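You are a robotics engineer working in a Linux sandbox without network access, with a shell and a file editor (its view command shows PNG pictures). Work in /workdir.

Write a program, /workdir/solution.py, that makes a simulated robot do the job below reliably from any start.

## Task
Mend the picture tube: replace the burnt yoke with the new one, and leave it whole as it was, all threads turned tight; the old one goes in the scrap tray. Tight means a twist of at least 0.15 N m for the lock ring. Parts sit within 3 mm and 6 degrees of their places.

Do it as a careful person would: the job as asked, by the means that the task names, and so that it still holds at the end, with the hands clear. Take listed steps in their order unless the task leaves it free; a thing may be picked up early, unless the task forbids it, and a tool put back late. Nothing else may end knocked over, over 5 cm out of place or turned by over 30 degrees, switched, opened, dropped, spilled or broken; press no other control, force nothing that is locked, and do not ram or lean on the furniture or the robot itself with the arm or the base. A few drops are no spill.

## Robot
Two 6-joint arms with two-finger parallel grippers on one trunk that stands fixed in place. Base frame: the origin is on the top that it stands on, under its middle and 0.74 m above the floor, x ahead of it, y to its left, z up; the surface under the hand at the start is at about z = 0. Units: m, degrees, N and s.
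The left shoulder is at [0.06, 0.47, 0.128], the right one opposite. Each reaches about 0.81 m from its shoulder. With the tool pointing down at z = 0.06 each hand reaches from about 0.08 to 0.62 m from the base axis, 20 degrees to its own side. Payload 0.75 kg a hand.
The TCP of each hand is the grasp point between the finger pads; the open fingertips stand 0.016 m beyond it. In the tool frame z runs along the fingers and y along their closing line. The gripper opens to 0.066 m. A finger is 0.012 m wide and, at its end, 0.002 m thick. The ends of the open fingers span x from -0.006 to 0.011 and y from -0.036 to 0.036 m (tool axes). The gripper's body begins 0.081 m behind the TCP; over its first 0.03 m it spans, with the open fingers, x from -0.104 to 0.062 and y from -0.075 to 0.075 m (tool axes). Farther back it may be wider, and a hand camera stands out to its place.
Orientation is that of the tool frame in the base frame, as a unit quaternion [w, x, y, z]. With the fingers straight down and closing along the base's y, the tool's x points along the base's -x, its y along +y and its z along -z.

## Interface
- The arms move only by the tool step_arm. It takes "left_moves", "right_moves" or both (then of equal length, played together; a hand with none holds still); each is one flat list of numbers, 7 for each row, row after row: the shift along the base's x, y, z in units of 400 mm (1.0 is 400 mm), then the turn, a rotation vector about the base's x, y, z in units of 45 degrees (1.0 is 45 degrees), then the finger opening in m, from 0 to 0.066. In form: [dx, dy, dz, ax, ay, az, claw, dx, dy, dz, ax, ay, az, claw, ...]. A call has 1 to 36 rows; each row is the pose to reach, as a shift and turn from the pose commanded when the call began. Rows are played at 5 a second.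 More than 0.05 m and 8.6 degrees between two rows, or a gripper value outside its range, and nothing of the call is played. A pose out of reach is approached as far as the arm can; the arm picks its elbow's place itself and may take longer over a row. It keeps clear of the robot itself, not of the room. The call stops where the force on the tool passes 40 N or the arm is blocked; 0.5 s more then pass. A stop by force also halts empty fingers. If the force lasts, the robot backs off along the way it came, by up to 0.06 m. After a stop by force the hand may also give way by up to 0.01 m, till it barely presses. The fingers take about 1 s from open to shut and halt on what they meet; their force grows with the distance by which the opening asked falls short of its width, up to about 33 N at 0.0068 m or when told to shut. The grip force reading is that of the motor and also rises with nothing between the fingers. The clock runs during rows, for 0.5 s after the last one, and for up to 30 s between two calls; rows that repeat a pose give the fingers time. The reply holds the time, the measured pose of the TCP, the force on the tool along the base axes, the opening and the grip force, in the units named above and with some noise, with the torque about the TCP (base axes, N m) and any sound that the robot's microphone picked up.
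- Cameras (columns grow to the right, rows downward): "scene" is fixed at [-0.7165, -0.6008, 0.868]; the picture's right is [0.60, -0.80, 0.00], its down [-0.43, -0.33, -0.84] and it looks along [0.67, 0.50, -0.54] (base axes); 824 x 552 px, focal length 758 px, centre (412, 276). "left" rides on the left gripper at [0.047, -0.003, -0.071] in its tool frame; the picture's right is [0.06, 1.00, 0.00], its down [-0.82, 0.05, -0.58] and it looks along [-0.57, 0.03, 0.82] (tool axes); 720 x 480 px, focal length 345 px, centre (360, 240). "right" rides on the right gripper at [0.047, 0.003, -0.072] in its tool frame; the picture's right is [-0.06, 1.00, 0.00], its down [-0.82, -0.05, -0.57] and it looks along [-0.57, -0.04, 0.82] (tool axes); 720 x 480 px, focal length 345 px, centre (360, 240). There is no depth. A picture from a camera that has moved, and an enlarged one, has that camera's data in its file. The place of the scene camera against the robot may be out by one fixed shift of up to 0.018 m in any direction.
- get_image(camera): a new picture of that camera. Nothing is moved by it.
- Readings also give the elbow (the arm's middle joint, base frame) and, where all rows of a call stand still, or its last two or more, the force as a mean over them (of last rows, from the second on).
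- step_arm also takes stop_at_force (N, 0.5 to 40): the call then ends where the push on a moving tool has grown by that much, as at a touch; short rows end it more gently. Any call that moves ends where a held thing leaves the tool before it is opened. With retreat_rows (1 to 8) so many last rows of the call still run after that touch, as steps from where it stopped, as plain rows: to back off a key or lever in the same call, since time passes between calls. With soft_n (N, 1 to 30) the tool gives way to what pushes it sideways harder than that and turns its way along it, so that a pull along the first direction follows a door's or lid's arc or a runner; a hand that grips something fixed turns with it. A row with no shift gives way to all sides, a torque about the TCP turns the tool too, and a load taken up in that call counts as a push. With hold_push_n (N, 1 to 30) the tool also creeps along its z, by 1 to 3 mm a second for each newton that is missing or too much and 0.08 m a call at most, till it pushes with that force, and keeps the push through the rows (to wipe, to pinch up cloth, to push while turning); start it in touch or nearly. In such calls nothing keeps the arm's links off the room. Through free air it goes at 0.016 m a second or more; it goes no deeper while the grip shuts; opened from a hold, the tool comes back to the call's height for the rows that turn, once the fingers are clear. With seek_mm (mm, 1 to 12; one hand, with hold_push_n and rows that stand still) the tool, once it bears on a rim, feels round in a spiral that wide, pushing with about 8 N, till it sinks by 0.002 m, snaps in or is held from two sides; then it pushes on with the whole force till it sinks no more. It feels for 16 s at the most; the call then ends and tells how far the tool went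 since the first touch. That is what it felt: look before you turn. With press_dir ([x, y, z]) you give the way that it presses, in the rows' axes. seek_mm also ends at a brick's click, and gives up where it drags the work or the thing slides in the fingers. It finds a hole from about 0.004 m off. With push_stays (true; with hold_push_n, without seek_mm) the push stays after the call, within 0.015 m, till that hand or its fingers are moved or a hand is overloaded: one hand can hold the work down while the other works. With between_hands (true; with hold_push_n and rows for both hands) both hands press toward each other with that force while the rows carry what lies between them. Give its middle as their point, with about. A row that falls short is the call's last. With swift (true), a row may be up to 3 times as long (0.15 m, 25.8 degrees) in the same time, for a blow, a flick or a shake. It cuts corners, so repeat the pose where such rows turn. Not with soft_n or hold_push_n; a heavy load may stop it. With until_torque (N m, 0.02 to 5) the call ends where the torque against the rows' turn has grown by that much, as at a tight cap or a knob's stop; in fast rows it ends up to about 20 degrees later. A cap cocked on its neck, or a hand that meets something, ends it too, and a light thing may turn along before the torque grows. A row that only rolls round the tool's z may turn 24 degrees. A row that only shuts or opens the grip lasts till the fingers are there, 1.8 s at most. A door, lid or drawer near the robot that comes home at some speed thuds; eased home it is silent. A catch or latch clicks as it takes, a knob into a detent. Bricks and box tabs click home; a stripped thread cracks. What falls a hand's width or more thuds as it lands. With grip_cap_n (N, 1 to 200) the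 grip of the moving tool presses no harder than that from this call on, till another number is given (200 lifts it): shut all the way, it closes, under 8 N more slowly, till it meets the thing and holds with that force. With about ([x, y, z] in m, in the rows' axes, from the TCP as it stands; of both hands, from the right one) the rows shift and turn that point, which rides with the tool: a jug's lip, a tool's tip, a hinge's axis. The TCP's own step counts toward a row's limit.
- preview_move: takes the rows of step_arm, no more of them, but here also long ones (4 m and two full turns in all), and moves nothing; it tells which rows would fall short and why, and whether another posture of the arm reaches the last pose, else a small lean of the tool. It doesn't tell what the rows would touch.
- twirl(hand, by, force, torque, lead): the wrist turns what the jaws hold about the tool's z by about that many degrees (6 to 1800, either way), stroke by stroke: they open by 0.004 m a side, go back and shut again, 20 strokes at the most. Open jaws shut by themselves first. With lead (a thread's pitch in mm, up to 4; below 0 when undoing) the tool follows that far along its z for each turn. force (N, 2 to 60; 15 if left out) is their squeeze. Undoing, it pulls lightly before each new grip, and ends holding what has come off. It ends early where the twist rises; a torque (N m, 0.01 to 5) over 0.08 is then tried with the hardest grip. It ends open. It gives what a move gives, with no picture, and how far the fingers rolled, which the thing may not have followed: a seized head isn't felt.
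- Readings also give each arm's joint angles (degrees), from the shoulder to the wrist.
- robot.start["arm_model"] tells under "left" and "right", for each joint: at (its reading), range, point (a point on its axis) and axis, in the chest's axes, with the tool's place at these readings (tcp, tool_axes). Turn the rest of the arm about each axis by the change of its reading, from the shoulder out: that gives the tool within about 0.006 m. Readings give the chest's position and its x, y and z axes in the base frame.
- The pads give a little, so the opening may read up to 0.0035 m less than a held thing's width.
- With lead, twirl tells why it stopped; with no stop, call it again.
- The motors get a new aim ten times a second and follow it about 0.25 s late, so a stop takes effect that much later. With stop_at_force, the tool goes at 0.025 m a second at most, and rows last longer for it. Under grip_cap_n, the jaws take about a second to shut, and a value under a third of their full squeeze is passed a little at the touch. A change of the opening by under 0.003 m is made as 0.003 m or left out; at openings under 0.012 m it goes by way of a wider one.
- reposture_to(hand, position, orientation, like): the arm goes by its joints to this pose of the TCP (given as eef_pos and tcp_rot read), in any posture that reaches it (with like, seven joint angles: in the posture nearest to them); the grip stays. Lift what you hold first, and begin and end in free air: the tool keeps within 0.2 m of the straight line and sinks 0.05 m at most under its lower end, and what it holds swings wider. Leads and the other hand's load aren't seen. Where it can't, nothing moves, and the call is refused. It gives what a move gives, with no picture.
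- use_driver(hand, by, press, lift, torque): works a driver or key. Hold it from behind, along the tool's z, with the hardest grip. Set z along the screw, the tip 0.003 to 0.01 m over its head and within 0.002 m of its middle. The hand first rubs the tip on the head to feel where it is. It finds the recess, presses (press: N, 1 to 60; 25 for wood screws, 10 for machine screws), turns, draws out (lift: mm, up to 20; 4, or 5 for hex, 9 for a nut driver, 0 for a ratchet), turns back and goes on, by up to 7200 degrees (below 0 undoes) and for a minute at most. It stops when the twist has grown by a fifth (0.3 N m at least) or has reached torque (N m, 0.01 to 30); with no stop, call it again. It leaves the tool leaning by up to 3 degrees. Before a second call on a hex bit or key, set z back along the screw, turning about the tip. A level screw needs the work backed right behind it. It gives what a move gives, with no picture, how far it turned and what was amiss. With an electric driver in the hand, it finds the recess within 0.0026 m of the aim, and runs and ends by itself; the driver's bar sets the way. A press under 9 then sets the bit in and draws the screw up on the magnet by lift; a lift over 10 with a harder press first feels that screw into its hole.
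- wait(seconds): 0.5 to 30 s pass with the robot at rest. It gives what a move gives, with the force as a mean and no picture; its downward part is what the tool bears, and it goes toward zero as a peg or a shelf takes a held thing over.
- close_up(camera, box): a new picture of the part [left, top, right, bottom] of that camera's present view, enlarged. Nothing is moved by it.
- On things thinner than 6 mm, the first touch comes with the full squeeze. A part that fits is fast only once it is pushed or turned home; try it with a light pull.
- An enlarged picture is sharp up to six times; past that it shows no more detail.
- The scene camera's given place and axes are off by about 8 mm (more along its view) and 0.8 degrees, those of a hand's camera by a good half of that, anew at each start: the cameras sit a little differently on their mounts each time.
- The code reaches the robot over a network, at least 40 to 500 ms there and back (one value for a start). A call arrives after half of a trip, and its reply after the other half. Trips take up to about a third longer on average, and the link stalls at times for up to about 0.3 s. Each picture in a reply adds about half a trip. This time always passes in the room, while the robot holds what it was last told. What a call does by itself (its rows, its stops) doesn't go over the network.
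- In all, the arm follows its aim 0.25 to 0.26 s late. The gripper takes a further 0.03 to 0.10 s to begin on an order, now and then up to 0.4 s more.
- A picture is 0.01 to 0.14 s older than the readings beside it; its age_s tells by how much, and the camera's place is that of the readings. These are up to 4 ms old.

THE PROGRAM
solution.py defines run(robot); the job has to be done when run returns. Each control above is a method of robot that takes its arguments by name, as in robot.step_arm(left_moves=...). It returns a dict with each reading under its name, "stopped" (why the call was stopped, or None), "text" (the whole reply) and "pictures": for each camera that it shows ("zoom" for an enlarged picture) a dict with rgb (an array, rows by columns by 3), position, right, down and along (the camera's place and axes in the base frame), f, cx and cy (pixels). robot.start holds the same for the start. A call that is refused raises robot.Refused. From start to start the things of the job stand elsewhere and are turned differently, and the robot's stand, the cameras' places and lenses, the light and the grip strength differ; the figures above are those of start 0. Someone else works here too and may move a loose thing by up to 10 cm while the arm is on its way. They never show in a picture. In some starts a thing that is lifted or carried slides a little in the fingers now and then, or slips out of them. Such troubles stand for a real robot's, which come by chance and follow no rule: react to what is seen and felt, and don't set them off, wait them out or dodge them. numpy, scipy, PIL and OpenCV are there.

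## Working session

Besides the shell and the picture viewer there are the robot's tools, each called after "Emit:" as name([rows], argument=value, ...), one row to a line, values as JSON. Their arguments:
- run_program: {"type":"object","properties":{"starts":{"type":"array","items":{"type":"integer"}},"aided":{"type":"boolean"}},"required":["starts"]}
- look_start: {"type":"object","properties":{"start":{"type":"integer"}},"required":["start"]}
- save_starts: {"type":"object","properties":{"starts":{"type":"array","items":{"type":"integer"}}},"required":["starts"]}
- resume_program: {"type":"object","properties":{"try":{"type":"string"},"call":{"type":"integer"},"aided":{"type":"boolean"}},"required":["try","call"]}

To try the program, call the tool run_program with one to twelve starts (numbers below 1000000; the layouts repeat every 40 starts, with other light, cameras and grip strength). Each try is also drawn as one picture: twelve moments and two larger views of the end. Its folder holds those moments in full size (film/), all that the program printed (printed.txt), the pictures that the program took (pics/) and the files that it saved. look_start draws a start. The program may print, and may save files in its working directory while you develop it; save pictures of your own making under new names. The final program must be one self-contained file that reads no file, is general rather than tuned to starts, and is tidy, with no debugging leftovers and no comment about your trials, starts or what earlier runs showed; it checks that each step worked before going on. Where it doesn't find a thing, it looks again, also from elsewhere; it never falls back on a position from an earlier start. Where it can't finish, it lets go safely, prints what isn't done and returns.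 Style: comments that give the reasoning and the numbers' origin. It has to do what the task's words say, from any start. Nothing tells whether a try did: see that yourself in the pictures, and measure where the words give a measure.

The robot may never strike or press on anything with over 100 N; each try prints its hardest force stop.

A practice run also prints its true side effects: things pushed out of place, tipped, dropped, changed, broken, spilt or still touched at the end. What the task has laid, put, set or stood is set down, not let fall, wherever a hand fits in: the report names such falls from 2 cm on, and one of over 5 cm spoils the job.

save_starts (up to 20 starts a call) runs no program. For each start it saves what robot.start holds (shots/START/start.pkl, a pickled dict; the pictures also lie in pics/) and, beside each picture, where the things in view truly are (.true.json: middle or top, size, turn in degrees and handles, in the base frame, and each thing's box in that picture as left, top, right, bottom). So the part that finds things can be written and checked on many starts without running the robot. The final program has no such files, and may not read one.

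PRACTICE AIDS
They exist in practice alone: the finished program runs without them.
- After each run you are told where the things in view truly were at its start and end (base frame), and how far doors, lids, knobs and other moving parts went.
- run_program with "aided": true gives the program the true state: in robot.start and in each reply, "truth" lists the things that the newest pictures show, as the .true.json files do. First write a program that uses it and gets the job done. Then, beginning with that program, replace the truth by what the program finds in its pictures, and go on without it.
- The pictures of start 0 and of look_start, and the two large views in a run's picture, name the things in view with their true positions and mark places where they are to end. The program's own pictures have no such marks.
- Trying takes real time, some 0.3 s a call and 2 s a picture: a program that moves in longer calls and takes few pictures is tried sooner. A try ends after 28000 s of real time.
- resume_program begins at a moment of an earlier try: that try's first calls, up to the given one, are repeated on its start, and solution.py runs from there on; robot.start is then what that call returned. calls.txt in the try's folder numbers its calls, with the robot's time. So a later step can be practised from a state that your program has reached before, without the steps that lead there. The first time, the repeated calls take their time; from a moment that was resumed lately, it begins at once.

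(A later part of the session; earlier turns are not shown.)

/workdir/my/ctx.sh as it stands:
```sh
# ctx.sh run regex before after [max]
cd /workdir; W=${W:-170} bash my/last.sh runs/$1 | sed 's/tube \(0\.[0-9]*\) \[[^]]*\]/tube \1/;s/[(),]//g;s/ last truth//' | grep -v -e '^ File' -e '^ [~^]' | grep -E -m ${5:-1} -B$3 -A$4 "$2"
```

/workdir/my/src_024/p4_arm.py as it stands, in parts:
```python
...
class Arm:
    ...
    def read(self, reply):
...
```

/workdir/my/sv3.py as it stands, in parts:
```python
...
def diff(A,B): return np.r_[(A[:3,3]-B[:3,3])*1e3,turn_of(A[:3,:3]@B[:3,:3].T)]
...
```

```bash
cd /workdir; cat src/p3_vis.py; cat src/x3.py; cat my/nb.py; cat my/last.sh
```

```text
# ---------------------------------------------------------------- seeing

# How much a colour is of a tone, from the logarithms of red, green and blue, so that the light's
# strength drops out. Each is scaled to grow by about 1 across a clear edge of that tone.
TONES = {
    'red': lambda r, g, b: (r - np.maximum(g, b)) / 0.4,
    'green': lambda r, g, b: (g - np.maximum(r, b)) / 0.2,
    'blue': lambda r, g, b: (b - np.maximum(r, g)) / 0.3,
    'yellow': lambda r, g, b: (np.minimum(r, g) - b + g / 2) / 0.5,
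    'copper': lambda r, g, b: (r - g) / 0.3,
    'wood': lambda r, g, b: (r - b) / 0.15,
    'grey': lambda r, g, b: np.maximum(0.25 - np.abs(b - r - 0.25), -0.4) / 0.08,  # cooler than the table, but not blue
    'white': lambda r, g, b: np.minimum(np.minimum(r, g), b) / 0.25,
    'bright': lambda r, g, b: (r + g + b) / 3 / 0.1,
    'light': lambda r, g, b: (r + g + b) / 3 / 0.3,
    'dark': lambda r, g, b: -(r + g + b) / 3 / 0.4,
    'black': lambda r, g, b: -(r + g + b) / 3 / 0.6,
}


def contrast(inner, outer, tones):
    """From 0 to 1, how much more the inner colours than the outer ones are of (any one of) these tones."""
    inner, outer = (np.moveaxis(np.log(rgb + 10), -1, 0) for rgb in (inner, outer))
    return np.clip(np.max([TONES[tone](*inner) - TONES[tone](*outer) for tone in tones.split()], axis=0), 0, 1)


class View:
    """A picture, the pose of its camera, and the solids (fingers, a held part) that hide some of it."""

    def __init__(self, picture, pose=None, cover=()):
        self.rgb = cv2.GaussianBlur(picture['rgb'].astype(np.float32), (0, 0), 0.8)
        self.pose, self.cover = pose, list(cover)
        self.f = picture['f']
        self.centre = np.array([picture['cx'], picture['cy']]) - 0.5
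        self.size = np.array(self.rgb.shape[1::-1])

    def behind(self, solids):
        """The same view with more in the way."""
        view = copy.copy(self)
        view.cover = self.cover + list(solids)
        return view

    def project(self, points, pose=None):
        pose = self.pose if pose is None else pose
        q = (np.asarray(points) - pose[:3, 3]) @ pose[:3, :3]
        return self.f * q[..., :2] / np.maximum(q[..., 2:], 0.005) + self.centre

    def on_level(self, pixel, z):
        ray = self.pose[:3, :3] @ np.r_[(pixel - self.centre) / self.f, 1]
        return self.pose[:3, 3] + ray * (z - self.pose[2, 3]) / min(ray[2], -0.01)

    def inside(self, pixels):
        return np.all((pixels > 4) & (pixels < self.size - 5), axis=-1)

    def pick(self, image, pixels):
        ij = np.clip(np.round(pixels), 0, self.size - 1).astype(int)
        return image[ij[..., 1], ij[..., 0]]

    def silhouette(self, solids, margin=0, mask=None):
        mask = np.zeros(self.size[::-1], np.uint8) if mask is None else mask
        for points in solids:
            hull = cv2.convexHull(np.round(np.clip(self.project(points), -5000, 5000)).astype(np.int32))
            cv2.fillConvexPoly(mask, hull, 1)
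            if margin:
                cv2.polylines(mask, [hull], True, 1, 2 * margin + 1)
        return mask


def outline(view, model, T):
    """Points on the visible outlines of a model's solids: (solid's number, model points, normals in the picture)."""
    hidden = view.silhouette(view.cover, 2)
    solids = placed(model, T)
    for k in reversed(range(len(model))):
        points, tone = model[k]
        if tone:
            pixels = view.project(solids[k][0])
            a = cv2.convexHull(pixels.astype(np.float32), returnPoints=False)[:, 0]
            b = np.roll(a, -1)
            side = pixels[b] - pixels[a]
            length = norm(side, axis=1) + 1e-9
            ends = np.cumsum(length)
            along = np.arange(1, ends[-1], np.clip(ends[-1] / 60, 2, 6))
            e = np.searchsorted(ends, along)
            share = 1 - (ends[e] - along) / length[e]
            P = points[a[e]] + (points[b[e]] - points[a[e]]) * share[:, None]
            N = np.column_stack([side[e, 1], -side[e, 0]]) / length[e, None]
            at = view.project(apply(T, P))
            # There is no edge where a solid lies in front of another of its own tone.
            alike = view.silhouette([p for p, t in solids[:k] if t == tone])
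            seen = view.inside(at) & (view.pick(hidden, at) == 0) & (view.pick(alike, at + 1.5 * N) == 0)
            if seen.any():
                yield k, P[seen], N[seen]
        view.silhouette([solids[k][0]], 2, hidden)


def find_edges(view, pixels, normals, tone, reach):
    """Along each normal, the nearest clear edge that has the tone on its inner side: (offsets, clearness)."""
    s = np.arange(-np.ceil(reach) - 3, np.ceil(reach) + 4)
    grid = (pixels[:, None] + normals[:, None] * s[:, None]).astype(np.float32)
    rgb = cv2.remap(view.rgb, grid[..., 0], grid[..., 1], cv2.INTER_LINEAR, borderMode=cv2.BORDER_REPLICATE)
    slope = norm(rgb[:, 2:] - rgb[:, :-2], axis=2) / 2
    mid = slope[:, 1:-1]
    clear = (mid >= slope[:, :-2]) * (mid >= slope[:, 2:]) * mid / (mid + 3)
    clear *= contrast(rgb[:, :-4], rgb[:, 4:], tone)
    best = np.argmax(clear * np.exp(-0.5 * (s[2:-2] / (1.2 * reach)) ** 2), axis=1)
    rows = np.arange(len(best))
    before, top, after = (slope[rows, best + k] for k in range(3))
    between = np.clip(0.5 * (before - after) / np.minimum(before - 2 * top + after, -1e-6), -0.5, 0.5)
    return s[2:-2][best] + between, clear[rows, best]


class Match:
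    """A model fitted to a view's edges, starting at pose T, which is trusted to sd_mm and sd_deg.

    The search narrows through the given reaches (pixels). The result is the pose, and the outline
    points that found their edge.
    """

    def __init__(self, view, model, T, sd_mm, sd_deg, reaches=(10, 6, 4, 2.5), pivot=None):
        self.view, self.pose, self.share, self.hits = view, T, 0.0, np.zeros(len(model), int)
        self.tried = np.zeros(len(model), int)
        prior = 1 / np.r_[np.broadcast_to(sd_mm, 3) * MM, np.broadcast_to(sd_deg, 3)] ** 2
        pivot = T[:3, 3] if pivot is None else pivot
        x = np.zeros(6)

        def moved(x):
            return frame(x[:3]) @ about(pivot, turn(x[3:])) @ T

        for reach in reaches:
            found = []
            for k, P, N in outline(view, model, moved(x)):
                at = view.project(apply(moved(x), P))
                offset, clear = find_edges(view, at, N, model[k][1], reach)
                found.append((np.full(len(P), k), P, N, at + N * offset[:, None], clear))
            if not found:
                return
            solid, self.points, self.normals, self.edges, clear = map(np.concatenate, zip(*found))
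            for scale in (reach / 2, reach / 3, reach / 4):
                r = self.misses(moved(x))
                J = np.column_stack([(self.misses(moved(x + d)) - r) / 1e-5 for d in np.eye(6) * 1e-5])
                w = clear * (clear > 0.2) / (1 + (r / scale) ** 2) ** 2 / max(2.0, scale) ** 2
                x -= np.linalg.solve(J.T @ (J * w[:, None]) + np.diag(prior), J.T @ (w * r) + prior * x)
        self.pose = moved(x)
        # An edge counts within 1.5 pixels, or within the 0.5 mm to which the models are true.
        distance = norm(apply(self.pose, self.points) - view.pose[:3, 3], axis=1)
        good = (np.abs(self.misses(self.pose)) < np.maximum(1.5, 0.5 * MM * view.f / distance)) & (clear > 0.3)
        self.points, self.normals, self.edges = self.points[good], self.normals[good], self.edges[good]
        self.share = good.mean()
        self.tried = np.bincount(solid, minlength=len(model))
        self.hits = np.bincount(solid[good], minlength=len(model))

    def misses(self, T, camera=None):
        return np.sum((self.view.project(apply(T, self.points), camera) - self.edges) * self.normals, axis=1)


def level(T):
    return upright(T[:3, 3], yaw_of(T))


def narrowing(view, T, mm):
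    """Reaches for a Match that may begin this far off."""
    first = max(4, mm * MM * view.f / norm(T[:3, 3] - view.pose[:3, 3]))
    return np.geomspace(first, 2.5, int(np.log(first / 2.5) / 0.45) + 2)


def best_of(matches):
    return max(matches, key=lambda match: match.hits.sum() * match.share, default=None)


def shows_turn(match, part):
    marks = list(part.marks)
    return match.share > 0.6 and (not marks or match.hits[marks].sum() >= max(5, 0.55 * match.tried[marks].sum()))


def convincing(match, part):
    """A part's marks must show, unless three other outlines do: a yoke's terminal block is often out of sight."""
    outlines = np.sum(match.hits > np.maximum(8, 0.7 * match.tried))
    return match.hits.sum() > 20 and (shows_turn(match, part) or (match.share > 0.7 and outlines >= 3))


def slid(view, model, T, mm):
    """T slid level, by up to so much, to where the model's outlines have the most contrast: (from 0 to 1, pose)."""
    steps = np.linspace(-mm, mm, 2 * int(mm / 2) + 1) * MM
    shifts = np.array([[x, y, 0] for x in steps for y in steps])
    across = max(2, 1.5 * MM * view.f / norm(T[:3, 3] - view.pose[:3, 3]))
    scores = [np.zeros((len(shifts), 1))]
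    for k, P, N in outline(view, model, T):
        at, step = view.project(apply(T, P[::2]) + shifts[:, None]), across * N[::2]
        scores.append(contrast(view.pick(view.rgb, at - step), view.pick(view.rgb, at + step), model[k][1]))
    scores = np.hstack(scores).mean(axis=1)
    return scores.max(), frame(shifts[scores.argmax()]) @ T


def match_standing(view, part, T, mm=14):
    """Fit a part that stands upright within so many mm of pose T; if it is not turned as T says, try every turn."""
    def fit(T):
        return Match(view, part.model, T, (4, 4, 2), (0.7, 0.7, 10), narrowing(view, T, 4))

    match = fit(slid(view, part.model, T, mm)[1])
    if not (shows_turn(match, part) and match.share > 0.8):
        # Steps of 15 degrees move a tab or terminal by no more than the search reaches.
        turns = [slid(view, part.model, T @ upright(yaw=yaw), mm) for yaw in np.arange(0, part.symmetry, min(15, part.symmetry / 3))]
        matches = [fit(T) for _, T in sorted(turns, key=lambda turned: -turned[0])[:6]]
        match = best_of(m for m in matches if shows_turn(m, part)) or best_of([match] + matches)
    return match if convincing(match, part) else None


def likely_places(view, part, z, around, radius):
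    """Where a part may stand with its foot at height z, by its colours alone: the best few places."""
    steps = np.arange(-radius, radius, max(3, part.radius / 8) * MM)
    grid = np.stack(np.meshgrid(around[0] + steps, around[1] + steps, z), axis=-1)[:, :, 0]
    hidden = view.silhouette(view.cover, 2)
    score = 0
    for tone, inner, outer in part.cues:
        a, b = (view.project(grid[:, :, None] + disc(*circle, 12)) for circle in (inner, outer))
        seen = view.inside(a) & view.inside(b) & (view.pick(hidden, a) == 0) & (view.pick(hidden, b) == 0)
        hits = contrast(view.pick(view.rgb, a), view.pick(view.rgb, b), tone) * seen
        score = score + hits.sum(axis=-1) / np.maximum(seen.sum(axis=-1), 9) / len(part.cues)
    score = cv2.GaussianBlur(score, (0, 0), 1)
    places = []
    while len(places) < 4 and score.max() > 0.4:
        places.append(grid[np.unravel_index(score.argmax(), score.shape)])
        score[norm(grid - places[-1], axis=-1) < part.radius * MM] = 0
    return places


def search(view, part, around, radius, z=0.0):
    """Matches of a part that stands upright within a radius of a place, the best first."""
    matches = [match_standing(view, part, frame(p)) for p in likely_places(view, part, z, around, radius)]
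    return sorted(filter(None, matches), key=lambda match: -match.share)


def search_tube(view):
    """Match the whole tube with a camera that may still be 6 degrees out: first its stand, then its turn."""
    places = likely_places(view, TUBE, 0, view.pose[:3, 3], 0.6)[:2]
    stand = best_of(Match(view, STAND, upright(p, yaw), 25, (3, 3, 15), narrowing(view, frame(p), 45))
                    for p in places for yaw in range(0, 180, 30))
    match = stand and best_of(Match(view, TUBE.model, stand.pose @ upright(yaw=yaw), 8, 3, narrowing(view, stand.pose, mm))
                              for yaw in range(0, 360, 90) for mm in (8, 20))
    return match if match and match.share > 0.7 and shows_turn(match, TUBE) else None


def bare_table(view, samples):
    """Mask of the pixels that show bare table: smooth stretches of its colour that hold one of the sample points."""
    logs = np.log(cv2.GaussianBlur(view.rgb, (0, 0), 1.2) + 10)
    slope = norm(np.concatenate(np.gradient(logs, axis=(0, 1)), axis=2), axis=2)
    # Shadows fade by under 2 % a pixel; outlines, print and the table's edge are steeper.
    smooth = (slope < 0.035) & (view.silhouette(view.cover, 2) == 0) & (view.rgb.min(axis=2) > 50)
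    pixels = view.project(samples)
    pixels = pixels[view.inside(pixels) & view.pick(smooth, pixels)]
    if len(pixels) < 5:
        return np.zeros_like(smooth)

    def stretches(mask):
        _, labels = cv2.connectedComponents(cv2.erode(mask.astype(np.uint8), np.ones((3, 3))), connectivity=4)
        counts = np.bincount(view.pick(labels, pixels), minlength=labels.max() + 1)
        return (counts >= 3)[labels] & (labels > 0)

    # The table is warmer in colour than the floor and the leaflet, but not where the picture is burnt out.
    warmth = logs[..., :2].mean(axis=2) - logs[..., 2]
    glare = np.clip((view.rgb.max(axis=2) - 235) / 15, 0, 1)
    plain = stretches(smooth) & (glare == 0)
    if plain.sum() > 500:
        off = warmth - np.percentile(warmth[plain], 65)
        smooth &= (off < 0.08) & (off > -0.075 - 0.2 * glare)
    return cv2.dilate(stretches(smooth).astype(np.uint8), np.ones((5, 5))) > 0


# ---- drop experiment
RNG=np.random.default_rng(int(abs(time.time()*1000))%100000); DROP=[None]
_play=Arm.play
def play(self,aims,**o):
    if DROP[0] is None or not self.load: return _play(self,aims,**o)
    z=np.array([a[2,3] for a in aims]); p=np.array([a[:2,3] for a in aims]); d=norm(p-self.tube[:2,3],axis=1)
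    ok=[i for i in range(1,min(len(aims),33)) if DROP[0][0]<=d[i]<=DROP[0][1]] or [min(len(aims)//2,32)]
    k=int(RNG.choice(ok)); DROP[0]=None; aims=aims[:k+2]; part=self.load
    rows=[np.r_[gap(T,self.aim)/[0.4,0.4,0.4,45,45,45],0 if i<k-1 else WIDE_OPEN] for i,T in enumerate(aims)]
    log('DROP',part.name,'dist %.0f'%(d[k]*1e3),'foot %.0f'%((aims[k]@self.held)[2,3]*1e3))
    self.call('step_arm',**{self.side+'_moves':np.ravel(rows).tolist()}); self.aim=self.tcp if self.stopped else aims[-1]; self.claw=WIDE_OPEN; self.load=None
    raise Mishap('dropped')
Arm.play=play
def true_of(part):
    name=part.name.replace(' ring',' magnet ring') if part in RINGS else part.name
    t=[t for t in SPY[0].truth or [] if t['name']==name and 'centre' in t]; return t[0] if t else None
def study(job,arm,part):
    arm.pause(); arm.line(arm.aloft(arm.pose)); arm.take_aim()
    r,d=arm.polar(arm.pose[:3,3]); t=None
    for rr,dd,roll in ((r-.06,d,0),(r-.06,d,100),(r-.06,d,-100),(.3,job.inward(arm),150)):
        job.go(arm,arm.aloft(hand(arm.around(np.clip(rr,.15,.42),dd,0),dd-roll))); arm.look('far '+part.name); t=true_of(part)
        if t: break
    log('REST',part.name,t and (t['centre'],t['yaw'],t['tilt'],'dist %.0f'%(1e3*norm(np.array(t['centre'][:2])-arm.tube[:2,3]))))
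    if not t: return
    c=np.array(t['centre']); on_neck=norm(c[:2]-arm.tube[:2,3])<.02 and c[2]>.08
    if c[2]>-.01:
        d=arm.polar(c)[1]
        for roll in (50,-60):
            T=hand(c*[1,1,0]+[0,0,c[2]+.085],d-roll); T=at_height(T,max(T[2,3],job.surroundings(arm).floor(hand_points(.066))(T)))
            if arm.reaches(T): job.go(arm,T); arm.look('near '+part.name)
    if on_neck: job.stack.append(part)
    elif c[2]>-.01: job.poses[part]=upright(c-[0,0,part.height*MM/2],t['yaw'])
def work(job):
    job.survey(); arm=job.use(job.worker); tries=0
    while job.stack and tries<9:
        part=job.part=job.stack[-1]; tries+=1; checkpoint(job)
        try:
            job.take_from_tube(arm,part); pose=job.free_spot(arm,job.arms if part is BURNT_YOKE and job.worker is job.arms[0] else [arm]); DROP[0]=(.025,.13); job.hover(arm,pose)
        except Mishap as m:
            log('!!!',m); DROP[0]=None
            if arm.load in job.stack or part in job.stack: job.get_clear(); continue
            if arm.load: arm.grip(WIDE_OPEN)
            study(job,arm,part)
    job.part=NEW_YOKE
    for _ in range(2):
        try:
            job.take_from_table(arm,NEW_YOKE); job.see_load(arm); DROP[0]=(.03,.13); job.go(arm,raised(arm.tube,200)@inv(arm.held))
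        except Mishap as m:
            log('!!!',m); DROP[0]=None
            if NEW_YOKE in job.poses: break
            arm.grip(WIDE_OPEN); study(job,arm,NEW_YOKE); t=true_of(NEW_YOKE)
            if not t or t['tilt']>3 or t['centre'][2]>.025: break
Job.work=work
import pickle,glob,os,sys,time
exec(open('/workdir/src/p1_geom.py').read()); exec(open('/workdir/src/p2_parts.py').read()); exec(open('/workdir/src/p3_vis.py').read()); exec(open('/workdir/src/p4_arm.py').read())
np.set_printoptions(precision=2,suppress=True,linewidth=220)
def load(run):
    L=pickle.load(open(run+'/L.pkl','rb')); F=[f for f in sorted(glob.glob(run+'/pics/*.png'),key=lambda f:int(os.path.basename(f).split('_')[0])) if f.endswith(('left.png','right.png')) and not os.path.basename(f).startswith('000')]
    assert len(F)>=len(L),(len(F),len(L))
    for l,f in zip(L,F[len(F)-len(L):]):
        l['file']=f
    return L
def view_of(l):
    raw=cv2.imread(l['file'])[...,::-1]; v=View(dict(rgb=raw,f=l['f'],cx=360,cy=240),l['pose'],l['cover']); v.raw=raw; return v
def oldview(l):
    v=View(l['pic'],pose_of_camera(l['pic'])@l.get('shift',np.eye(4))); v.raw=l['pic']['rgb']
    if 'T' in l: v.cover=[apply(l['T'],f) for f in both_fingers(FINGER,l['w'])]
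    return v
def truth(l,name):
    t=[t for t in l['truth'] or [] if t['name']==name]
    return upright([*t[0]['centre'][:2],t[0]['foot_top_z'][0]],t[0]['yaw']) if t else None
def draw(v,model,T,pad=12,W=600,H=450,focus=None):
    p=v.project(np.vstack([x[0] for x in placed(focus or model,T)])); lo=np.clip(p.min(0)-pad,0,v.size-2).astype(int); hi=np.clip(p.max(0)+pad,lo+2,v.size).astype(int)
    s=min(W/(hi[0]-lo[0]),H/(hi[1]-lo[1]),6)
    im=cv2.resize(np.ascontiguousarray(v.raw[lo[1]:hi[1],lo[0]:hi[0]]),None,fx=s,fy=s,interpolation=cv2.INTER_CUBIC)
    for k,P,N in outline(v,model,T):
        at=v.project(apply(T,P)); off,c=find_edges(v,at,N,model[k][1],2.5*(v.f/345)**.7)
        for (x,y),g in zip((at-lo+.5)*s-.5,(np.abs(off)<1.5*(v.f/345)**.7)&(c>.3)): cv2.circle(im,(int(x*8),int(y*8)),9,(0,255,255) if g else (255,0,255),-1,cv2.LINE_AA,3)
    c=np.zeros((H,W,3),np.uint8); im=im[:H,:W]; c[:im.shape[0],:im.shape[1]]=im; return c
def tile(ims,out,cols=3):
    ims=list(ims)
    while len(ims)%cols: ims.append(np.zeros_like(ims[0]))
    cv2.imwrite(out,np.vstack([np.hstack(ims[i:i+cols]) for i in range(0,len(ims),cols)])[...,::-1])
def bundle(items,D,free,iters=2,reach=3):
    """items: dict(view,model,T,sd=(mm,deg))"""
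    for it in range(iters):
        obs=[]
        for I in items:
            v=I['view']; m=I['model'](D); O=[]; T=I['T']
            for k,(pts,tone) in enumerate(m): pass
            for k,P,N in outline(v,m,T):
                at=v.project(apply(T,P)); off,c=find_edges(v,at,N,m[k][1],reach*(v.f/345)**.7); g=c>.33
                if not g.any(): continue
                # express P as a blend of the two hull points it lies between
                V=m[k][0]; h=cv2.convexHull(v.project(apply(T,V)).astype(np.float32),returnPoints=False)[:,0]; b=np.roll(h,-1); d=V[b]-V[h]
                t=np.clip(np.einsum('ijk,jk->ij',P[:,None]-V[h],d)/(np.sum(d*d,1)+1e-18),0,1); e=np.argmin(norm(V[h]+t[...,None]*d-P[:,None],axis=2),1)
                O.append((k,h[e][g],b[e][g],t[np.arange(len(e)),e][g],(at+N*off[:,None])[g],N[g]))
            obs.append(O)
        x0=np.array([D[k] for k in free],float); nf=len(free)
        def pose(I,y): T=I['T']; return frame(T[:3,3]+y[:3]*MM,turn(y[3:])@T[:3,:3])
        def res(z):
            d={**D,**dict(zip(free,z))}; R=[]
            for I,O,y in zip(items,obs,z[nf:].reshape(-1,6)):
                m=I['model'](d); T=pose(I,y)
                R+=[np.sum((I['view'].project(apply(T,m[k][0][a]+(m[k][0][b]-m[k][0][a])*t[:,None]))-E)*N,1)/(I['view'].f/345)**.5 for k,a,b,t,E,N in O]
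                R.append(mm(gap(T,I.setdefault('T0',I['T'])))/np.r_[np.broadcast_to(I['sd'][0],3),np.broadcast_to(I['sd'][1],3)])
            return np.concatenate(R+[(z[:nf]-x0)/3])
        f=least_squares(res,np.r_[x0,np.zeros(6*len(items))],loss='cauchy',f_scale=0.8,max_nfev=12)
        D={**D,**dict(zip(free,f.x))}; se=np.sqrt(np.diag(inv(f.jac.T@f.jac)))*.5
        for I,y in zip(items,f.x[nf:].reshape(-1,6)): I['T']=pose(I,y)
    print('med %.2f'%np.median(np.abs(f.fun)),', '.join('%s=%.2f(%.2f)'%(k,D[k],s) for k,s in zip(free,se)))
    return D
def mm(g): return np.r_[g[:3]*1e3,g[3:]]
def up(m,z): return [(p+[0,0,z*MM],t) for p,t in m]

VERBOSE=False
def log(*a): pass
def note(*a): pass
def mmdeg(g): return np.r_[g[:3]*1e3,g[3:]].round(1)
exec(open('/workdir/src/p5_table.py').read()); exec(open('/workdir/src/p6_job.py').read())
def at(L,call): return [l for l in L if l['call']==call][0]
def arm_of(run,side,call=None,raw=False):
    S=pickle.load(open(run+'/S.pkl','rb')); k=min(S) if call is None else max(c for c in S if c<=call)
    a=Arm.__new__(Arm); a.__dict__.update(S[k]['arms'][side=='left']); a.load=None
    if raw: a.offsets,a.shift,a.wobble=np.zeros(6),np.zeros(3),np.eye(4)
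    return a
def view_for(a,l):
    v=view_of(l); v.joints,v.opening=l['joints'],l['opening']; return a.place(v)
cd /workdir; R=${1:-$(ls -d runs/* | tail -1)}; echo $R; grep -v -e ' follow ' -e '  feel [0-9-]' $R/log.txt | tr -s ' ' | sed 's/\[ /[/g;s/ \]/]/g;s/array//g' | cut -c1-${W:-190}
```

```bash
cd /workdir; ls runs | tail -15; bash my/ctx.sh 024_start3 '!!!' 25 30 1; grep -c '!!!' runs/024_start3/log.txt; grep '!!!' runs/024_start3/log.txt | cut -c1-200 | head -8
```

```text
022_start7
022_start8
023_start5
024_start12
024_start13
024_start14
024_start15
024_start17
024_start2
024_start22
024_start27
024_start3
024_start36
024_start7
024_start9
[363] settle 1 [0.8 -1.5 0.7 0.2 -0.2 -0.1]
[365] loose blue ring '0.92' [23 17 55] [-0.  -0.4 0.1 0.1 -0.1 0.]
[365] settle 0 [-0.4 -0.1 -1.5 -0.4 -0.1 0.1]
[366] * gripped blue ring [35.7 -151.1 -0.3] 75.0 w 35.9 | [0.024 -0.145] 0.0 76.0 0
[368] load blue ring 0.91 [22 15 42] [29 16 42] [-0. -0.1 -0.2 0.3 -0.1 0.] 
[371] load blue ring 0.86 [23 15 37] [29 17 41] [-0.1 0. 0.1 -0.3 -0. -0.] 
[371] tube 0.94 [0.5 -0.1 0.2 -0.1 -0. 0.2]
[373] settle 1 [0.5 0.2 0.7 0.1 -0.3 -0.2]
[373] * over neck blue ring [182.2 -107.3 188.1] -90.8 w 35.9 | [0.169 -0.1] 0.188 -90.0 1
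[379] feel ends -0.3 [-0.5 -0. 0. -0.2 -0.] F [2.4 6.7 1.3]
[381] feel ends -0.1 [-0.4 -0.2 0.3 -0.2 0.1] F [0.1 0. 2.1]
[384] feel ends 2.8 [-0.5 -0.1 -0.4 0.1 -0.] F [-0.5 -2.2 11.3]
[386] * fitted blue ring [182.8 -107.1 144.8] -91.0 w 65.9 | [0.17 -0.1] 0.145 -91.0 0
[388] tube 0.93 [0. 0.5 -0.5 -0. -0.1 0.1]
[388] top blue ring '0.90' [17 8 41] [0.5 0.3 0.  -0.1 0.  -1.1]
[388] === on lock ring right
[388] grip lock ring cost 0.14 rank 0 heading 129
[390] loose lock ring '0.80' [48] [0.3 0.6 0.6 -0.  0.  21.3]
[391] settle 1 [0.1 0.9 0.3 -0.1 0.1 -0.4]
[393] loose lock ring '0.94' [58] [0.5 -1.8 1.5 -0.  0.  -2.4]
[396] settle 3 [0.1 0.3 -1.2 -0.1 0.2 0.2]
[397] * gripped lock ring [257. -297.1 0.] -77.0 w 33.9 | [0.248 -0.288] 0.0 -76.0 0
[399] load lock ring 0.58 [29] [50] [-2.5 3.8 -4.2 -12.6 -2.7 0.2] SLID
[401] load lock ring 0.59 [30] [51] [0.3 0.3 -0.4 -0.1 -0. -0.] 
[401] tube 0.87 [0.3 -0.3 0.9 -0.2 0.1 -0.3]
[401] !!! the lock ring has tilted in the fingers
[401] * mishap lock ring None None w 33.9 | [0.172 -0.106] 0.199 -89.0 13
[404] spot [252.0 -292.0 0.06]
[406] load lock ring 0.50 [26] [52] [0.2 0. -0.3 -0. -0. 0.] 
[410] feel ends -0.3 [-0.6 -1.1 0. 0.1 -0.2] F [0.1 -0.3 3.5]
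[413] feel ends 6.8 [-0.6 -1.5 -0.6 0.3 0.4] F [-1.1 0.9 10.7]
[417] loose lock ring '0.85' [51] [-2.  -6.4 0.2 -0.  0.  -1.1]
[417] * set down lock ring [250.9 -296.7 -0.9] -121.5 w 65.9 | [0.243 -0.288] 0.0 -121.0 0
[417] === on lock ring right
[417] grip lock ring cost 0.11 rank 0 heading 133
[419] loose lock ring '0.92' [55] [-0.2 0.9 -0.1 0.  0.  -1.2]
[420] settle 1 [-0.8 0.3 1.2 -0.1 -0. -0.3]
[422] loose lock ring '0.98' [62] [0.4 -0.4 2.4 -0.  0.  0.4]
[428] settle 5 [-0.7 -0.1 -0.3 0.1 0.2 -0.3]
[429] * gripped lock ring [251.1 -296.1 1.5] -122.3 w 33.9 | [0.244 -0.286] 0.0 -121.0 0
[431] load lock ring 0.63 [32] [51] [-3.1 3.9 -6.3 -8.5 -7.8 -0.7] SLID
[433] load lock ring 0.72 [38] [53] [-0.5 -0. -0.5 -0.1 -0.1 -0.] 
[433] tube 0.89 [0.4 0.1 1.1 -0.1 -0. -0.1]
[433] !!! the lock ring has tilted in the fingers
[433] * mishap lock ring None None w 33.9 | [0.175 -0.101] 0.199 -89.0 12
[436] spot [252.0 -292.0 0.09]
[438] load lock ring 0.62 [33] [53] [0.2 0.1 -0.3 -0.1 -0. 0.] 
[442] feel ends 0.2 [-0.2 -0.1 0.3 -0.2 -0.1] F [0.3 -0.2 3.7]
[449] feel ends 3.2 [-1.3 -0.6 -0.6 0.1 0.1] F [-0.5 3.2 15.]
[453] loose lock ring '0.67' [40] [-1.5 -4.2 -0.7 -0.  0.  -1.1]
[453] * set down lock ring [251.8 -295.3 -5.4] 178.8 w 65.9 | [0.243 -0.29] 0.0 -178.0 0
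[453] === on lock ring right
[453] grip lock ring cost 0.11 rank 0 heading 134
[455] loose lock ring '0.63' [38] [-2.9 -1.6 0.3 -0.  0.  9.4]
[456] settle 1 [-0. -1.4 -0.1 -0. -0.1 0.2]
[458] loose lock ring '0.95' [61] [1.8 -2.4 5.7 0.  -0.  172.3]
26
[401] !!! the lock ring has tilted in the fingers
[433] !!! the lock ring has tilted in the fingers
[488] !!! the lock ring does not go onto the neck
[500] !!! something is in the way of the lock ring
[510] !!! something is in the way of the lock ring
[520] !!! the right arm was stopped (stopped in row 5 (right hand): the force on the tool passed its limit at 48 N (the readings are from after the stop); the commanded pose is now the measured one)
[529] !!! the right arm was stopped (stopped in row 6 (right hand): the force on the tool passed its limit at 58 N (the readings are from after the stop); the commanded pose is now the measured one)
[538] !!! the right arm was stopped (stopped in row 6 (right hand): the force on the tool passed its limit at 62 N (the readings are from after the stop); the commanded pose is now the measured one)
```

```bash
cd /workdir; ls runs/024_start12; W=200 bash my/last.sh runs/024_start12 | tail -25; cat runs/024_start12/printed.txt; tail -5 runs/024_start12/calls.txt | cut -c1-200; ls runs/024_start15 runs/024_start27
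```

```text
calls.txt
film
film.png
log.txt
pics
printed.txt
solution.py
[186] top red ring ('0.87', ([13, 0, 40]), ([0.5, -0.1, 0.7, -0. , 0. , 8.2]))
[186] grip red ring cost 0.01 rank 0 heading 96
[188] settle 0 [0.3 0.6 1. 0.1 -0. -0.1]
[189] * gripped red ring [177.3 -108.7 130.4] -84.0 w 35.9 | last truth [0.17, -0.1] 0.129 -81.0 0
[195] feel ends 0.4 [-0.2 0.1 -0. -0. -0.] F [0.1 0.1 -4.]
[195] spot [((32.0, -120.0), 4.54), ((36.0, -148.0), 0.17)]
[197] load red ring 0.90 [24 14 41] [30 17 41] [0. -0.1 -1.8 0.3 0.2 0.4] 
[201] feel ends 0.5 [-0.3 -0.6 -0. 0.1 0.2] F [0.8 0.2 3.1]
[204] feel ends 8.7 [0.2 -0.2 -0.2 -0.2 -0.4] F [1.2 0.4 14.9]
[208] loose red ring ('1.00', ([24, 15, 52]), ([0.2, -0.1, -0.4, 0.1, 0.1, 0.7]))
[208] * set down red ring [35.9 -147.9 0.3] 136.0 w 65.8 | last truth [0.031, -0.145] 0.0 138.0 0
[208] === off burnt yoke right
[208] grip burnt yoke cost 0.02 rank 0 heading 28
[210] tube 0.96 [88 0 0 0 0 71 0 0 0 0 0 0 0 49 24] [-0.2 -0.3 0.1 -0.2 0.2 0.]
[210] top burnt yoke ('0.74', ([30, 0, 24, 41, 19, 0]), ([0.2, -0.1, -0.1, 0. , -0.2, 11.1]))
[210] grip burnt yoke cost 0.02 rank 0 heading 39
[212] settle 0 [-0.1 0.7 0.3 0.1 -0. -0.2]
[213] * gripped burnt yoke [177.2 -109. 85.6] -81.0 w 41.1 | last truth [0.17, -0.1] 0.085 -79.0 0
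[223] feel ends 0.7 [0.5 0. -0.3 0.1 -0.1] F [-2.4 -7.6 -5.6]
[223] spot [((156.0, 68.0), 0.0)]
[224] >> step_arm heard: thud | stopped in row 16 (right hand): the held thing left the tool; the commanded pose is now the measured one | 
[224] !!! the burnt yoke slipped out of the fingers
[224] * mishap burnt yoke None None w 0.0 | last truth [0.164, 0.085] 0.0 33.0 180
[229] === track burnt yoke
[231] loose burnt yoke None
Trying again: the burnt yoke slipped out of the fingers.
296 772.8 s get_image
297 784.0 s step_arm
298 786.3 s step_arm
299 791.3 s step_arm
300 791.4 s get_image
runs/024_start15:
log.txt
pics
printed.txt
solution.py

runs/024_start27:
log.txt
pics
printed.txt
solution.py
```

```bash
cd /workdir; for s in 15 27; do echo == $s; cat runs/024_start$s/printed.txt; tail -3 runs/024_start$s/log.txt | cut -c1-200; ls runs/024_start$s/pics | wc -l; ls -la --time-style=full-iso runs/024_start$s | cut -c24-; done; for d in runs/024_*; do echo $d $(stat -c '%y' $d/solution.py | cut -c12-19) $(stat -c '%y' $d/log.txt| cut -c12-19) $(ls $d/pics/*.png | wc -l) $(tail -1 $d/calls.txt 2>/dev/null); done; free -m; dmesg 2>/dev/null | tail -5; df -h /workdir | tail -1
```

```text
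== 15
Trying again: the blue ring slipped out of the fingers.
Trying again: the new yoke slipped out of the fingers.
[376]       follow 6 [ 0 -1 -1  0  1  0] miss [ 0.08  0.65 -0.18  0.04  0.33  0.  ] lag [-0.25 -2.66 -0.71  0.09  0.1  -0.34] F [ 0.2  0.8 -5.1]
[377]     load blue ring 0.92 [25 20 49] [33 20 49] [-0.2  0.3 -0.6  0.2  0.2 -0.2] 
[378]       follow 25 [-1 -1  1  0 -1 -1] miss [ 0.08 -0.23 -0.29 -0.19 -0.08  0.12] lag [-0.24 -2.3   0.21  0.13 -0.12 -0.37] F [  2.  -12.6   3.8]
130

nt  4096 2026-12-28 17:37:16.472034052 +0000 .
nt  4096 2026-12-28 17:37:15.680034059 +0000 ..
nt 20480 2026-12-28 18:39:38.043997679 +0000 .link
nt 59917 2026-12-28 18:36:40.895999401 +0000 log.txt
nt  4096 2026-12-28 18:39:38.039997679 +0000 pics
nt   111 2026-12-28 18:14:33.540012305 +0000 printed.txt
nt 80436 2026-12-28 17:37:14.436034071 +0000 solution.py
== 27
Trying again: the green ring slipped out of the fingers.
Trying again: the burnt yoke slipped out of the fingers.
Trying again: the lock ring has tilted in the fingers.
[536]      feel 10.0->9.7 [-0.1  1.4  0.4 -0.1 -0.1] F [ 0.2 -2.2 10.4]
[536]     feel ends 9.7 [-0.1  1.4  0.4 -0.1 -0.1] F [ 0.2 -2.2 10.4]
[539]       follow 4 [ 0 -1 -1 -1  1  1] miss [ 0.08  0.93  0.02 -0.03 -0.12 -0.3 ] lag [-0.1  -2.16 -0.89 -0.04  0.26  0.06] F [-0.8  0.1 -5. ]
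172

nt  4096 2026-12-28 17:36:44.272034365 +0000 .
nt  4096 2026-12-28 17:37:15.680034059 +0000 ..
nt 36864 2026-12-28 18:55:59.171988142 +0000 .link
nt 82921 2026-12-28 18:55:54.459988187 +0000 log.txt
nt  4096 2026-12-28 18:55:59.167988142 +0000 pics
nt   169 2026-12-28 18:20:01.280009119 +0000 printed.txt
nt 80436 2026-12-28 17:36:42.034331314 +0000 solution.py
runs/024_start12 17:36:15 18:22:23 71 300 791.4 s get_image
runs/024_start13 17:36:41 19:14:20 93 621 1503.9 s step_arm
runs/024_start14 17:37:12 19:14:54 87 539 1446.1 s step_arm
runs/024_start15 17:37:14 18:36:40 65
runs/024_start17 17:36:15 19:05:33 79 523 1227.3 s step_arm
runs/024_start2 17:37:12 19:06:23 84 554 1282.6 s step_arm
runs/024_start22 17:37:15 19:14:15 82 558 1433.8 s step_arm
runs/024_start27 17:36:42 18:55:54 86
runs/024_start3 17:36:39 19:35:47 104 709 1955.8 s step_arm
runs/024_start36 17:36:16 19:46:06 100 903 2119.7 s step_arm
runs/024_start7 17:36:40 19:12:05 102 655 1665.2 s step_arm
runs/024_start9 17:36:15 19:06:44 82 501 1296.5 s step_arm
               total        used        free      shared  buff/cache   available
Mem:            3984         290        3794          13          48        3694
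Swap:              0           0           0
/dev/vda        252G  3.7G   78G   5% /
```

```bash
cd /workdir; W=230 bash my/last.sh runs/024_start3 | awk -F'[][]' '$2>=458 && $2<=540' | sed 's/tube \(0\.[0-9]*\) \[[^]]*\]/tube \1/;s/[(),]//g;s/ last truth//'
```

```text
[458] loose lock ring '0.95' [61] [1.8 -2.4 5.7 0.  -0.  172.3]
[458] grip lock ring cost 0.11 rank 0 heading 105
[460] loose lock ring '0.80' [48] [0.3 0.9 -0.7 0.  -0.  25.]
[461] settle 1 [0. -0.7 0.3 -0. 0.1 0.2]
[463] loose lock ring '0.98' [60] [0.3 -0.5 0.4 -0.  0.  5.1]
[469] settle 5 [0.2 1.4 0.7 0.1 -0.1 0.1]
[470] * gripped lock ring [251.3 -299. 0.2] -179.4 w 33.9 | [0.243 -0.29] 0.0 -178.0 0
[472] load lock ring 0.56 [24] [43] [-0.2 1.4 8.3 2. 0.4 -1.1] SLID
[474] load lock ring 0.47 [21] [45] [2.8 0.5 -4. -0.6 2.2 0.9] SLID
[474] tube 0.94 [0.2 -0.1 1.2 -0. -0. -0.]
[481] settle 5 [-0.2 0. -0.4 0.1 -0. -0.1]
[481] * over neck lock ring [183.1 -106.7 188.8] -90.8 w 33.9 | [0.172 -0.099] 0.18 -89.0 2
[487] feel ends 1.1 [1.2 0.9 0.5 -0.3 -0.1] F [-2.3 -5.4 13.]
[488] feel ends 5.1 [1.1 1. 0.2 -0.1 -0.] F [0.1 -2.1 17.8]
[488] !!! the lock ring does not go onto the neck
[488] * mishap lock ring None None w 33.9 | [0.17 -0.1] 0.157 -87.0 0
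[492] feel ends 0.1 [-0.3 -0.3 -0.1 0.1 -0.1] F [-0.5 0.8 -3.7]
[494] spot [252.0 -292.0 0.09]
[496] load lock ring 0.56 [25] [45] [-0.5 -2.5 9.2 4.7 0. 0.1] SLID
[500] feel ends 12.2 [-1.2 -0.1 -0. 0.2 -0.1] F [-3.2 -1.8 28.3]
[500] !!! something is in the way of the lock ring
[500] * mishap lock ring None None w 33.9 | [0.245 -0.282] 0.0 170.0 0
[503] spot [36.0 -128.0 1.57 36.0 -156.0 0.18]
[506] load lock ring 0.44 [20] [45] [-0.6 0.4 -0.3 -0. -0. 0.] 
[510] feel ends 10.8 [-0. -1.8 -1.4 -0.2 -0.1] F [2.1 -10.1 29.5]
[510] !!! something is in the way of the lock ring
[510] * mishap lock ring None None w 33.5 | [0.023 -0.149] 0.0 20.0 0
[513] spot [228.0 -376.0 0.03]
[516] load lock ring 0.39 [17] [44] [0.3 -0.2 -0.1 0. 0. 0.] 
[520] >> step_arm stops so far: 1 the hardest at 48 N | stopped in row 5 right hand: the force on the tool passed its limit at 48 N the readings are from after the stop; the commanded pose is now the measured one | 
[520] !!! the right arm was stopped stopped in row 5 right hand: the force on the tool passed its limit at 48 N the readings are from after the stop; the commanded pose is now the measured one
[520] * mishap lock ring None None w 33.9 | [0.223 -0.366] 0.0 171.0 0
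[521] >> wait stops so far: 1 the hardest at 48 N | None
[522] >> step_arm stops so far: 1 the hardest at 48 N | None
[523] >> reposture_to stops so far: 1 the hardest at 48 N | None
[523] spot [228.0 -376.0 0.03]
[524] >> step_arm stops so far: 1 the hardest at 48 N | None
[525] load lock ring 0.36 [16] [45] [0.4 0.4 0.1 -0. 0. 0.] 
[526] >> step_arm stops so far: 1 the hardest at 48 N | None
[527] >> step_arm stops so far: 1 the hardest at 48 N | None
[528] >> step_arm stops so far: 1 the hardest at 48 N | None
[529] >> step_arm stops so far: 2 the hardest at 58 N | stopped in row 6 right hand: the force on the tool passed its limit at 58 N the readings are from after the stop; the commanded pose is now the measured one | 
[529] !!! the right arm was stopped stopped in row 6 right hand: the force on the tool passed its limit at 58 N the readings are from after the stop; the commanded pose is now the measured one
[529] * mishap lock ring None None w 33.5 | [0.222 -0.367] 0.0 171.0 0
[530] >> wait stops so far: 2 the hardest at 58 N | None
[531] >> step_arm stops so far: 2 the hardest at 58 N | None
[532] >> reposture_to stops so far: 2 the hardest at 58 N | None
[532] spot [228.0 -376.0 0.03]
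[533] >> step_arm stops so far: 2 the hardest at 58 N | None
[534] load lock ring 0.38 [17] [45] [0.5 0.4 0.1 -0. 0. 0.] 
[535] >> step_arm stops so far: 2 the hardest at 58 N | None
[536] >> step_arm stops so far: 2 the hardest at 58 N | None
[537] >> step_arm stops so far: 2 the hardest at 58 N | None
[538] >> step_arm stops so far: 3 the hardest at 62 N | stopped in row 6 right hand: the force on the tool passed its limit at 62 N the readings are from after the stop; the commanded pose is now the measured one | 
[538] !!! the right arm was stopped stopped in row 6 right hand: the force on the tool passed its limit at 62 N the readings are from after the stop; the commanded pose is now the measured one
[538] * mishap lock ring None None w 33.5 | [0.223 -0.367] 0.0 172.0 0
[539] >> wait stops so far: 3 the hardest at 62 N | None
[540] >> step_arm stops so far: 3 the hardest at 62 N | None
```

```bash
cd /workdir; python3 - <<'E'
import numpy as np,collections
L=[l.split() for l in open('runs/024_start9/calls.txt') if l[0].isdigit()]
t=np.array([float(l[1]) for l in L]); n=[l[3] for l in L]
d=np.diff(np.r_[0,t])
print(open('runs/024_start9/calls.txt').read()[:400])
S=collections.defaultdict(list)
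for i in range(len(L)): S[(n[i-1] if i else '',n[i])].append(d[i])
for k,v in S.items(): print(k,len(v),round(sum(v)),round(np.median(v),2))
print([ (L[i][0],round(d[i])) for i in range(len(L)) if d[i]>9])
E
grep -n '===' runs/024_start9/log.txt | cut -c1-60 | tr '\n' ' '
```

```text
1 0.9 s reposture_to
2 4.2 s step_arm
3 5.2 s reposture_to
4 6.8 s step_arm
5 15.1 s step_arm
6 16.6 s step_arm
7 16.8 s get_image
8 21.0 s step_arm
9 21.3 s get_image
10 25.3 s step_arm
11 25.5 s get_image
12 29.3 s step_arm
13 29.5 s get_image
14 33.5 s step_arm
15 33.7 s get_image
16 37.4 s step_arm
17 37.6 s get_image
18 55.4 s step_arm
19 59.1 s step_arm
20 59.3 s get_image
21 66.8 s step_arm
('', 'reposture_to') 1 1 0.9
('reposture_to', 'step_arm') 2 5 2.45
('step_arm', 'reposture_to') 1 1 1.0
('step_arm', 'step_arm') 340 865 2.0
('step_arm', 'get_image') 78 29 0.2
('get_image', 'step_arm') 78 394 4.1
('get_image', 'get_image') 1 2 1.9
[('18', 18), ('42', 22), ('51', 11), ('212', 9), ('275', 9), ('406', 32), ('407', 32), ('408', 15), ('409', 31), ('440', 10), ('478', 32)]
50:[50] === off neck board right 95:[74] === off lock ring right 161:[132] === off blue ring right 211:[160] === off green ring right 254:[183] === off red ring right 304:[211] === off burnt yoke right 356:[240] === on new yoke right 414:[274] === on red ring right 465:[304] === on green ring right 513:[331] === on blue ring right 562:[360] === on lock ring right 644:[439] === on neck board right 705:[479] === on burnt yoke left 
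```

```bash
cd /workdir; grep '!!!' runs/024_start7/log.txt | cut -c1-100 | head -5; W=200 bash my/last.sh runs/024_start7 | sed 's/tube \(0\.[0-9]*\) \[[^]]*\]/tube \1/;s/[(),]//g;s/ last truth//' | grep -m1 -B22 -A22 'did not get through'
```

```text
[266] !!! the new yoke slipped out of the fingers
[281] !!! the new yoke slipped out of the fingers
[330] !!! the right arm did not get through
[343] !!! the right arm did not get through
[354] !!! the right arm did not get through
[290] settle 0 [0.6 0.7 -3.5 -0. 0.2 1.2]
[292] loose new yoke '0.82' [45 0 29 48 55 60] [-0.  0.1 -0.1 0.4 0.2 0.2]
[292] settle 0 [-0.4 0. -0.4 -0.1 -0.1 0.2]
[293] * gripped new yoke [162.2 -308.7 -0.1] -156.4 w 41.1 | [0.168 -0.312] 0.0 -157.0 0
[295] load new yoke 0.76 [43 0 29 46 43 42] [48 0 30 67 63 60] [-0.1 0. -0.1 0.6 0.2 0.] 
[297] load new yoke 0.85 [43 0 29 53 50 53] [48 0 30 66 63 60] [-0. 0. 0.1 0. 0.1 0.1] 
[297] tube 0.92 [-0.1 -0. -0.3 -0. 0. 0.1]
[304] settle 5 [0.8 0.1 3.3 0.5 0.2 0.1]
[304] * over neck new yoke [160.5 -98. 185.8] -89.7 w 41.1 | [0.169 -0.1] 0.185 -90.0 1
[308] feel ends 0.0 [-0.4 0.5 0.1 -0. 0.1] F [1.1 7.9 1.9]
[315] feel ends -0.7 [-0. 0.3 0.1 0. -0.1] F [0.3 1.6 1.7]
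[317] feel ends 2.3 [-0.4 -0.6 -0.4 -0.1 0.] F [0. 0. 18.6]
[319] * fitted new yoke [161.2 -97.5 85.] -89.7 w 66.0 | [0.17 -0.099] 0.085 -90.0 0
[321] tube 0.85 [-0.2 -0.2 0. -0.1 -0.1 0.]
[321] top new yoke '0.88' [35 0 10 45 23 0] [0.1 0.6 0.3 0.1 0.3 -0.]
[321] === on red ring right
[321] grip red ring cost 0.02 rank 0 heading -44
[324] loose red ring '1.00' [25 17 52] [-0.  0.3 0.  0.  0.  -0.9]
[324] settle 0 [1.5 -0.4 -3.5 -0.2 -0. -0.6]
[326] loose red ring '0.96' [0 34 41] [-57.3 7.2 0.1 0.  0.1 -0.9]
[326] grip red ring cost 4.53 rank 0 heading -46
[328] loose red ring '0.99' [21 14 52] [0.  -0.2 -0.2 0.  -0.  0.2]
[330] !!! the right arm did not get through
[330] * mishap red ring None None w 66.0 | [0.198 -0.47] 0.0 134.0 0
[335] === track red ring
[337] loose red ring '1.00' [8 6 52] [0.  1.1 -0.2 -0.  -0.  0.]
[337] * tracked red ring [195.3 -467.2 -0.5] 134.2 w 66.0 | [0.198 -0.47] 0.0 134.0 0
[337] === on red ring right
[337] grip red ring cost 4.53 rank 0 heading -46
[339] loose red ring '0.99' [22 15 51] [-0.1 -0.9 0.2 0.  -0.  0.3]
[343] !!! the right arm did not get through
[343] * mishap red ring None None w 66.0 | [0.198 -0.47] 0.0 134.0 0
[348] === track red ring
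[350] loose red ring '1.00' [8 7 51] [0.2 0.7 -0.1 -0.  -0.  -0.4]
[350] * tracked red ring [195.4 -467.5 -0.4] 134.0 w 66.0 | [0.198 -0.47] 0.0 134.0 0
[350] === on red ring right
[350] grip red ring cost 4.53 rank 0 heading -46
[352] loose red ring '0.99' [20 13 51] [-0.2 -0.6 0.1 0.  -0.  0.1]
[354] !!! the right arm did not get through
[354] * mishap red ring None None w 66.0 | [0.198 -0.47] 0.0 134.0 0
[359] === track red ring
[361] loose red ring '1.00' [8 6 52] [-0.1 0.2 -0.1 -0.  -0.  0.2]
[361] * tracked red ring [195.1 -467.9 -0.3] 134.3 w 66.0 | [0.198 -0.47] 0.0 134.0 0
[361] === on red ring right
[361] grip red ring cost 4.53 rank 0 heading -46
```

```bash
cd /workdir; f(){ W=200 bash my/last.sh runs/024_start$1 | sed 's/tube \(0\.[0-9]*\) \[[^]]*\]/tube \1/;s/[(),]//g;s/ last truth//;s/\[\([0-9]*\)\]/\1/'; }; f 22 | grep '!!!'; f 22 | grep -m1 -B12 -A3 'does not go onto'; echo; f 22 | grep -m1 -B6 -A10 'did not get through'; echo ==36;  f 36 | grep '!!!'
```

```text
501 !!! the neck board does not go onto the neck
504 !!! the left arm did not get through
478 grip neck board cost 0.03 rank 0 heading -30
480 loose neck board '0.95' [0 68 27 60] [-0.1 -0.1 0.5 0.1 0.  0.]
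482 settle 2 [-0.5 0.3 -2.7 0.1 0.2 0.1]
484 loose neck board '0.99' [0 103 29 69] [0.2 -0.2 0.1 0.  -0.  -0.]
486 settle 2 [-0. -0.4 0.4 -0.2 0. -0.3]
487 * gripped neck board [136.3 178.8 -0.] 59.8 w 26.9 | [0.129 0.179] 0.0 60.0 0
489 load neck board 0.93 [0 69 31 40] [0 69 33 49] [0. 0. -0.2 0. -0. 0.1] 
491 load neck board 0.95 [0 67 30 46] [0 69 32 49] [-0.1 -0.1 0.1 -0.2 0. -0.] 
491 tube 0.99 [0.1 -0.2 -0. 0.1 -0. -0.]
498 settle 5 [-0.5 4.8 -10.9 1.6 0.3 0.1]
498 * over neck neck board [136.7 -6.4 199.8] 89.8 w 26.9 | [0.131 -0.005] 0.199 90.0 2
501 feel ends 33.3 [-1.1 6.1 1.3 0.2 -0.3] F [2.8 -12.6 4.5]
501 !!! the neck board does not go onto the neck
501 * mishap neck board None None w 26.9 | [0.131 -0.007] 0.211 90.0 1
504 !!! the left arm did not get through
504 * mishap neck board None None w 26.9 | [0.132 -0.011] 0.248 90.0 0

491 tube 0.99 [0.1 -0.2 -0. 0.1 -0. -0.]
498 settle 5 [-0.5 4.8 -10.9 1.6 0.3 0.1]
498 * over neck neck board [136.7 -6.4 199.8] 89.8 w 26.9 | [0.131 -0.005] 0.199 90.0 2
501 feel ends 33.3 [-1.1 6.1 1.3 0.2 -0.3] F [2.8 -12.6 4.5]
501 !!! the neck board does not go onto the neck
501 * mishap neck board None None w 26.9 | [0.131 -0.007] 0.211 90.0 1
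504 !!! the left arm did not get through
504 * mishap neck board None None w 26.9 | [0.132 -0.011] 0.248 90.0 0
507 spot [136.0 180.0 0.0]
509 load neck board 0.93 [0 69 29 40] [0 69 31 49] [0.1 -0. -0.1 0.1 -0.1 0.1] 
514 feel ends -0.3 [-1.1 -0.2 -0.1 -0.1 0.] F [-0.2 -0.6 3.]
517 feel ends 7.6 [-1.1 -0.7 0.9 0.4 0.3] F [1.4 5.6 14.9]
521 loose neck board '0.99' [0 84 28 60] [0.2 0.6 -0.6 0.1 -0.  0.]
521 * set down neck board [137.5 180.8 -1.1] 59.7 w 65.7 | [0.131 0.182] 0.0 60.0 0
521 === on neck board left
521 grip neck board cost 0.03 rank 0 heading -30
523 loose neck board '0.98' [0 71 28 60] [-0.  -0.2 0.2 0.1 0.1 0.1]
==36
325 !!! the green ring slipped out of the fingers
471 !!! the fingers missed the lock ring
476 !!! the left arm did not get through
570 !!! the lock ring does not come off
655 !!! the lock ring does not come off
681 !!! the lock ring slipped out of the fingers
852 !!! the neck board does not go onto the neck
855 !!! the left arm did not get through
```

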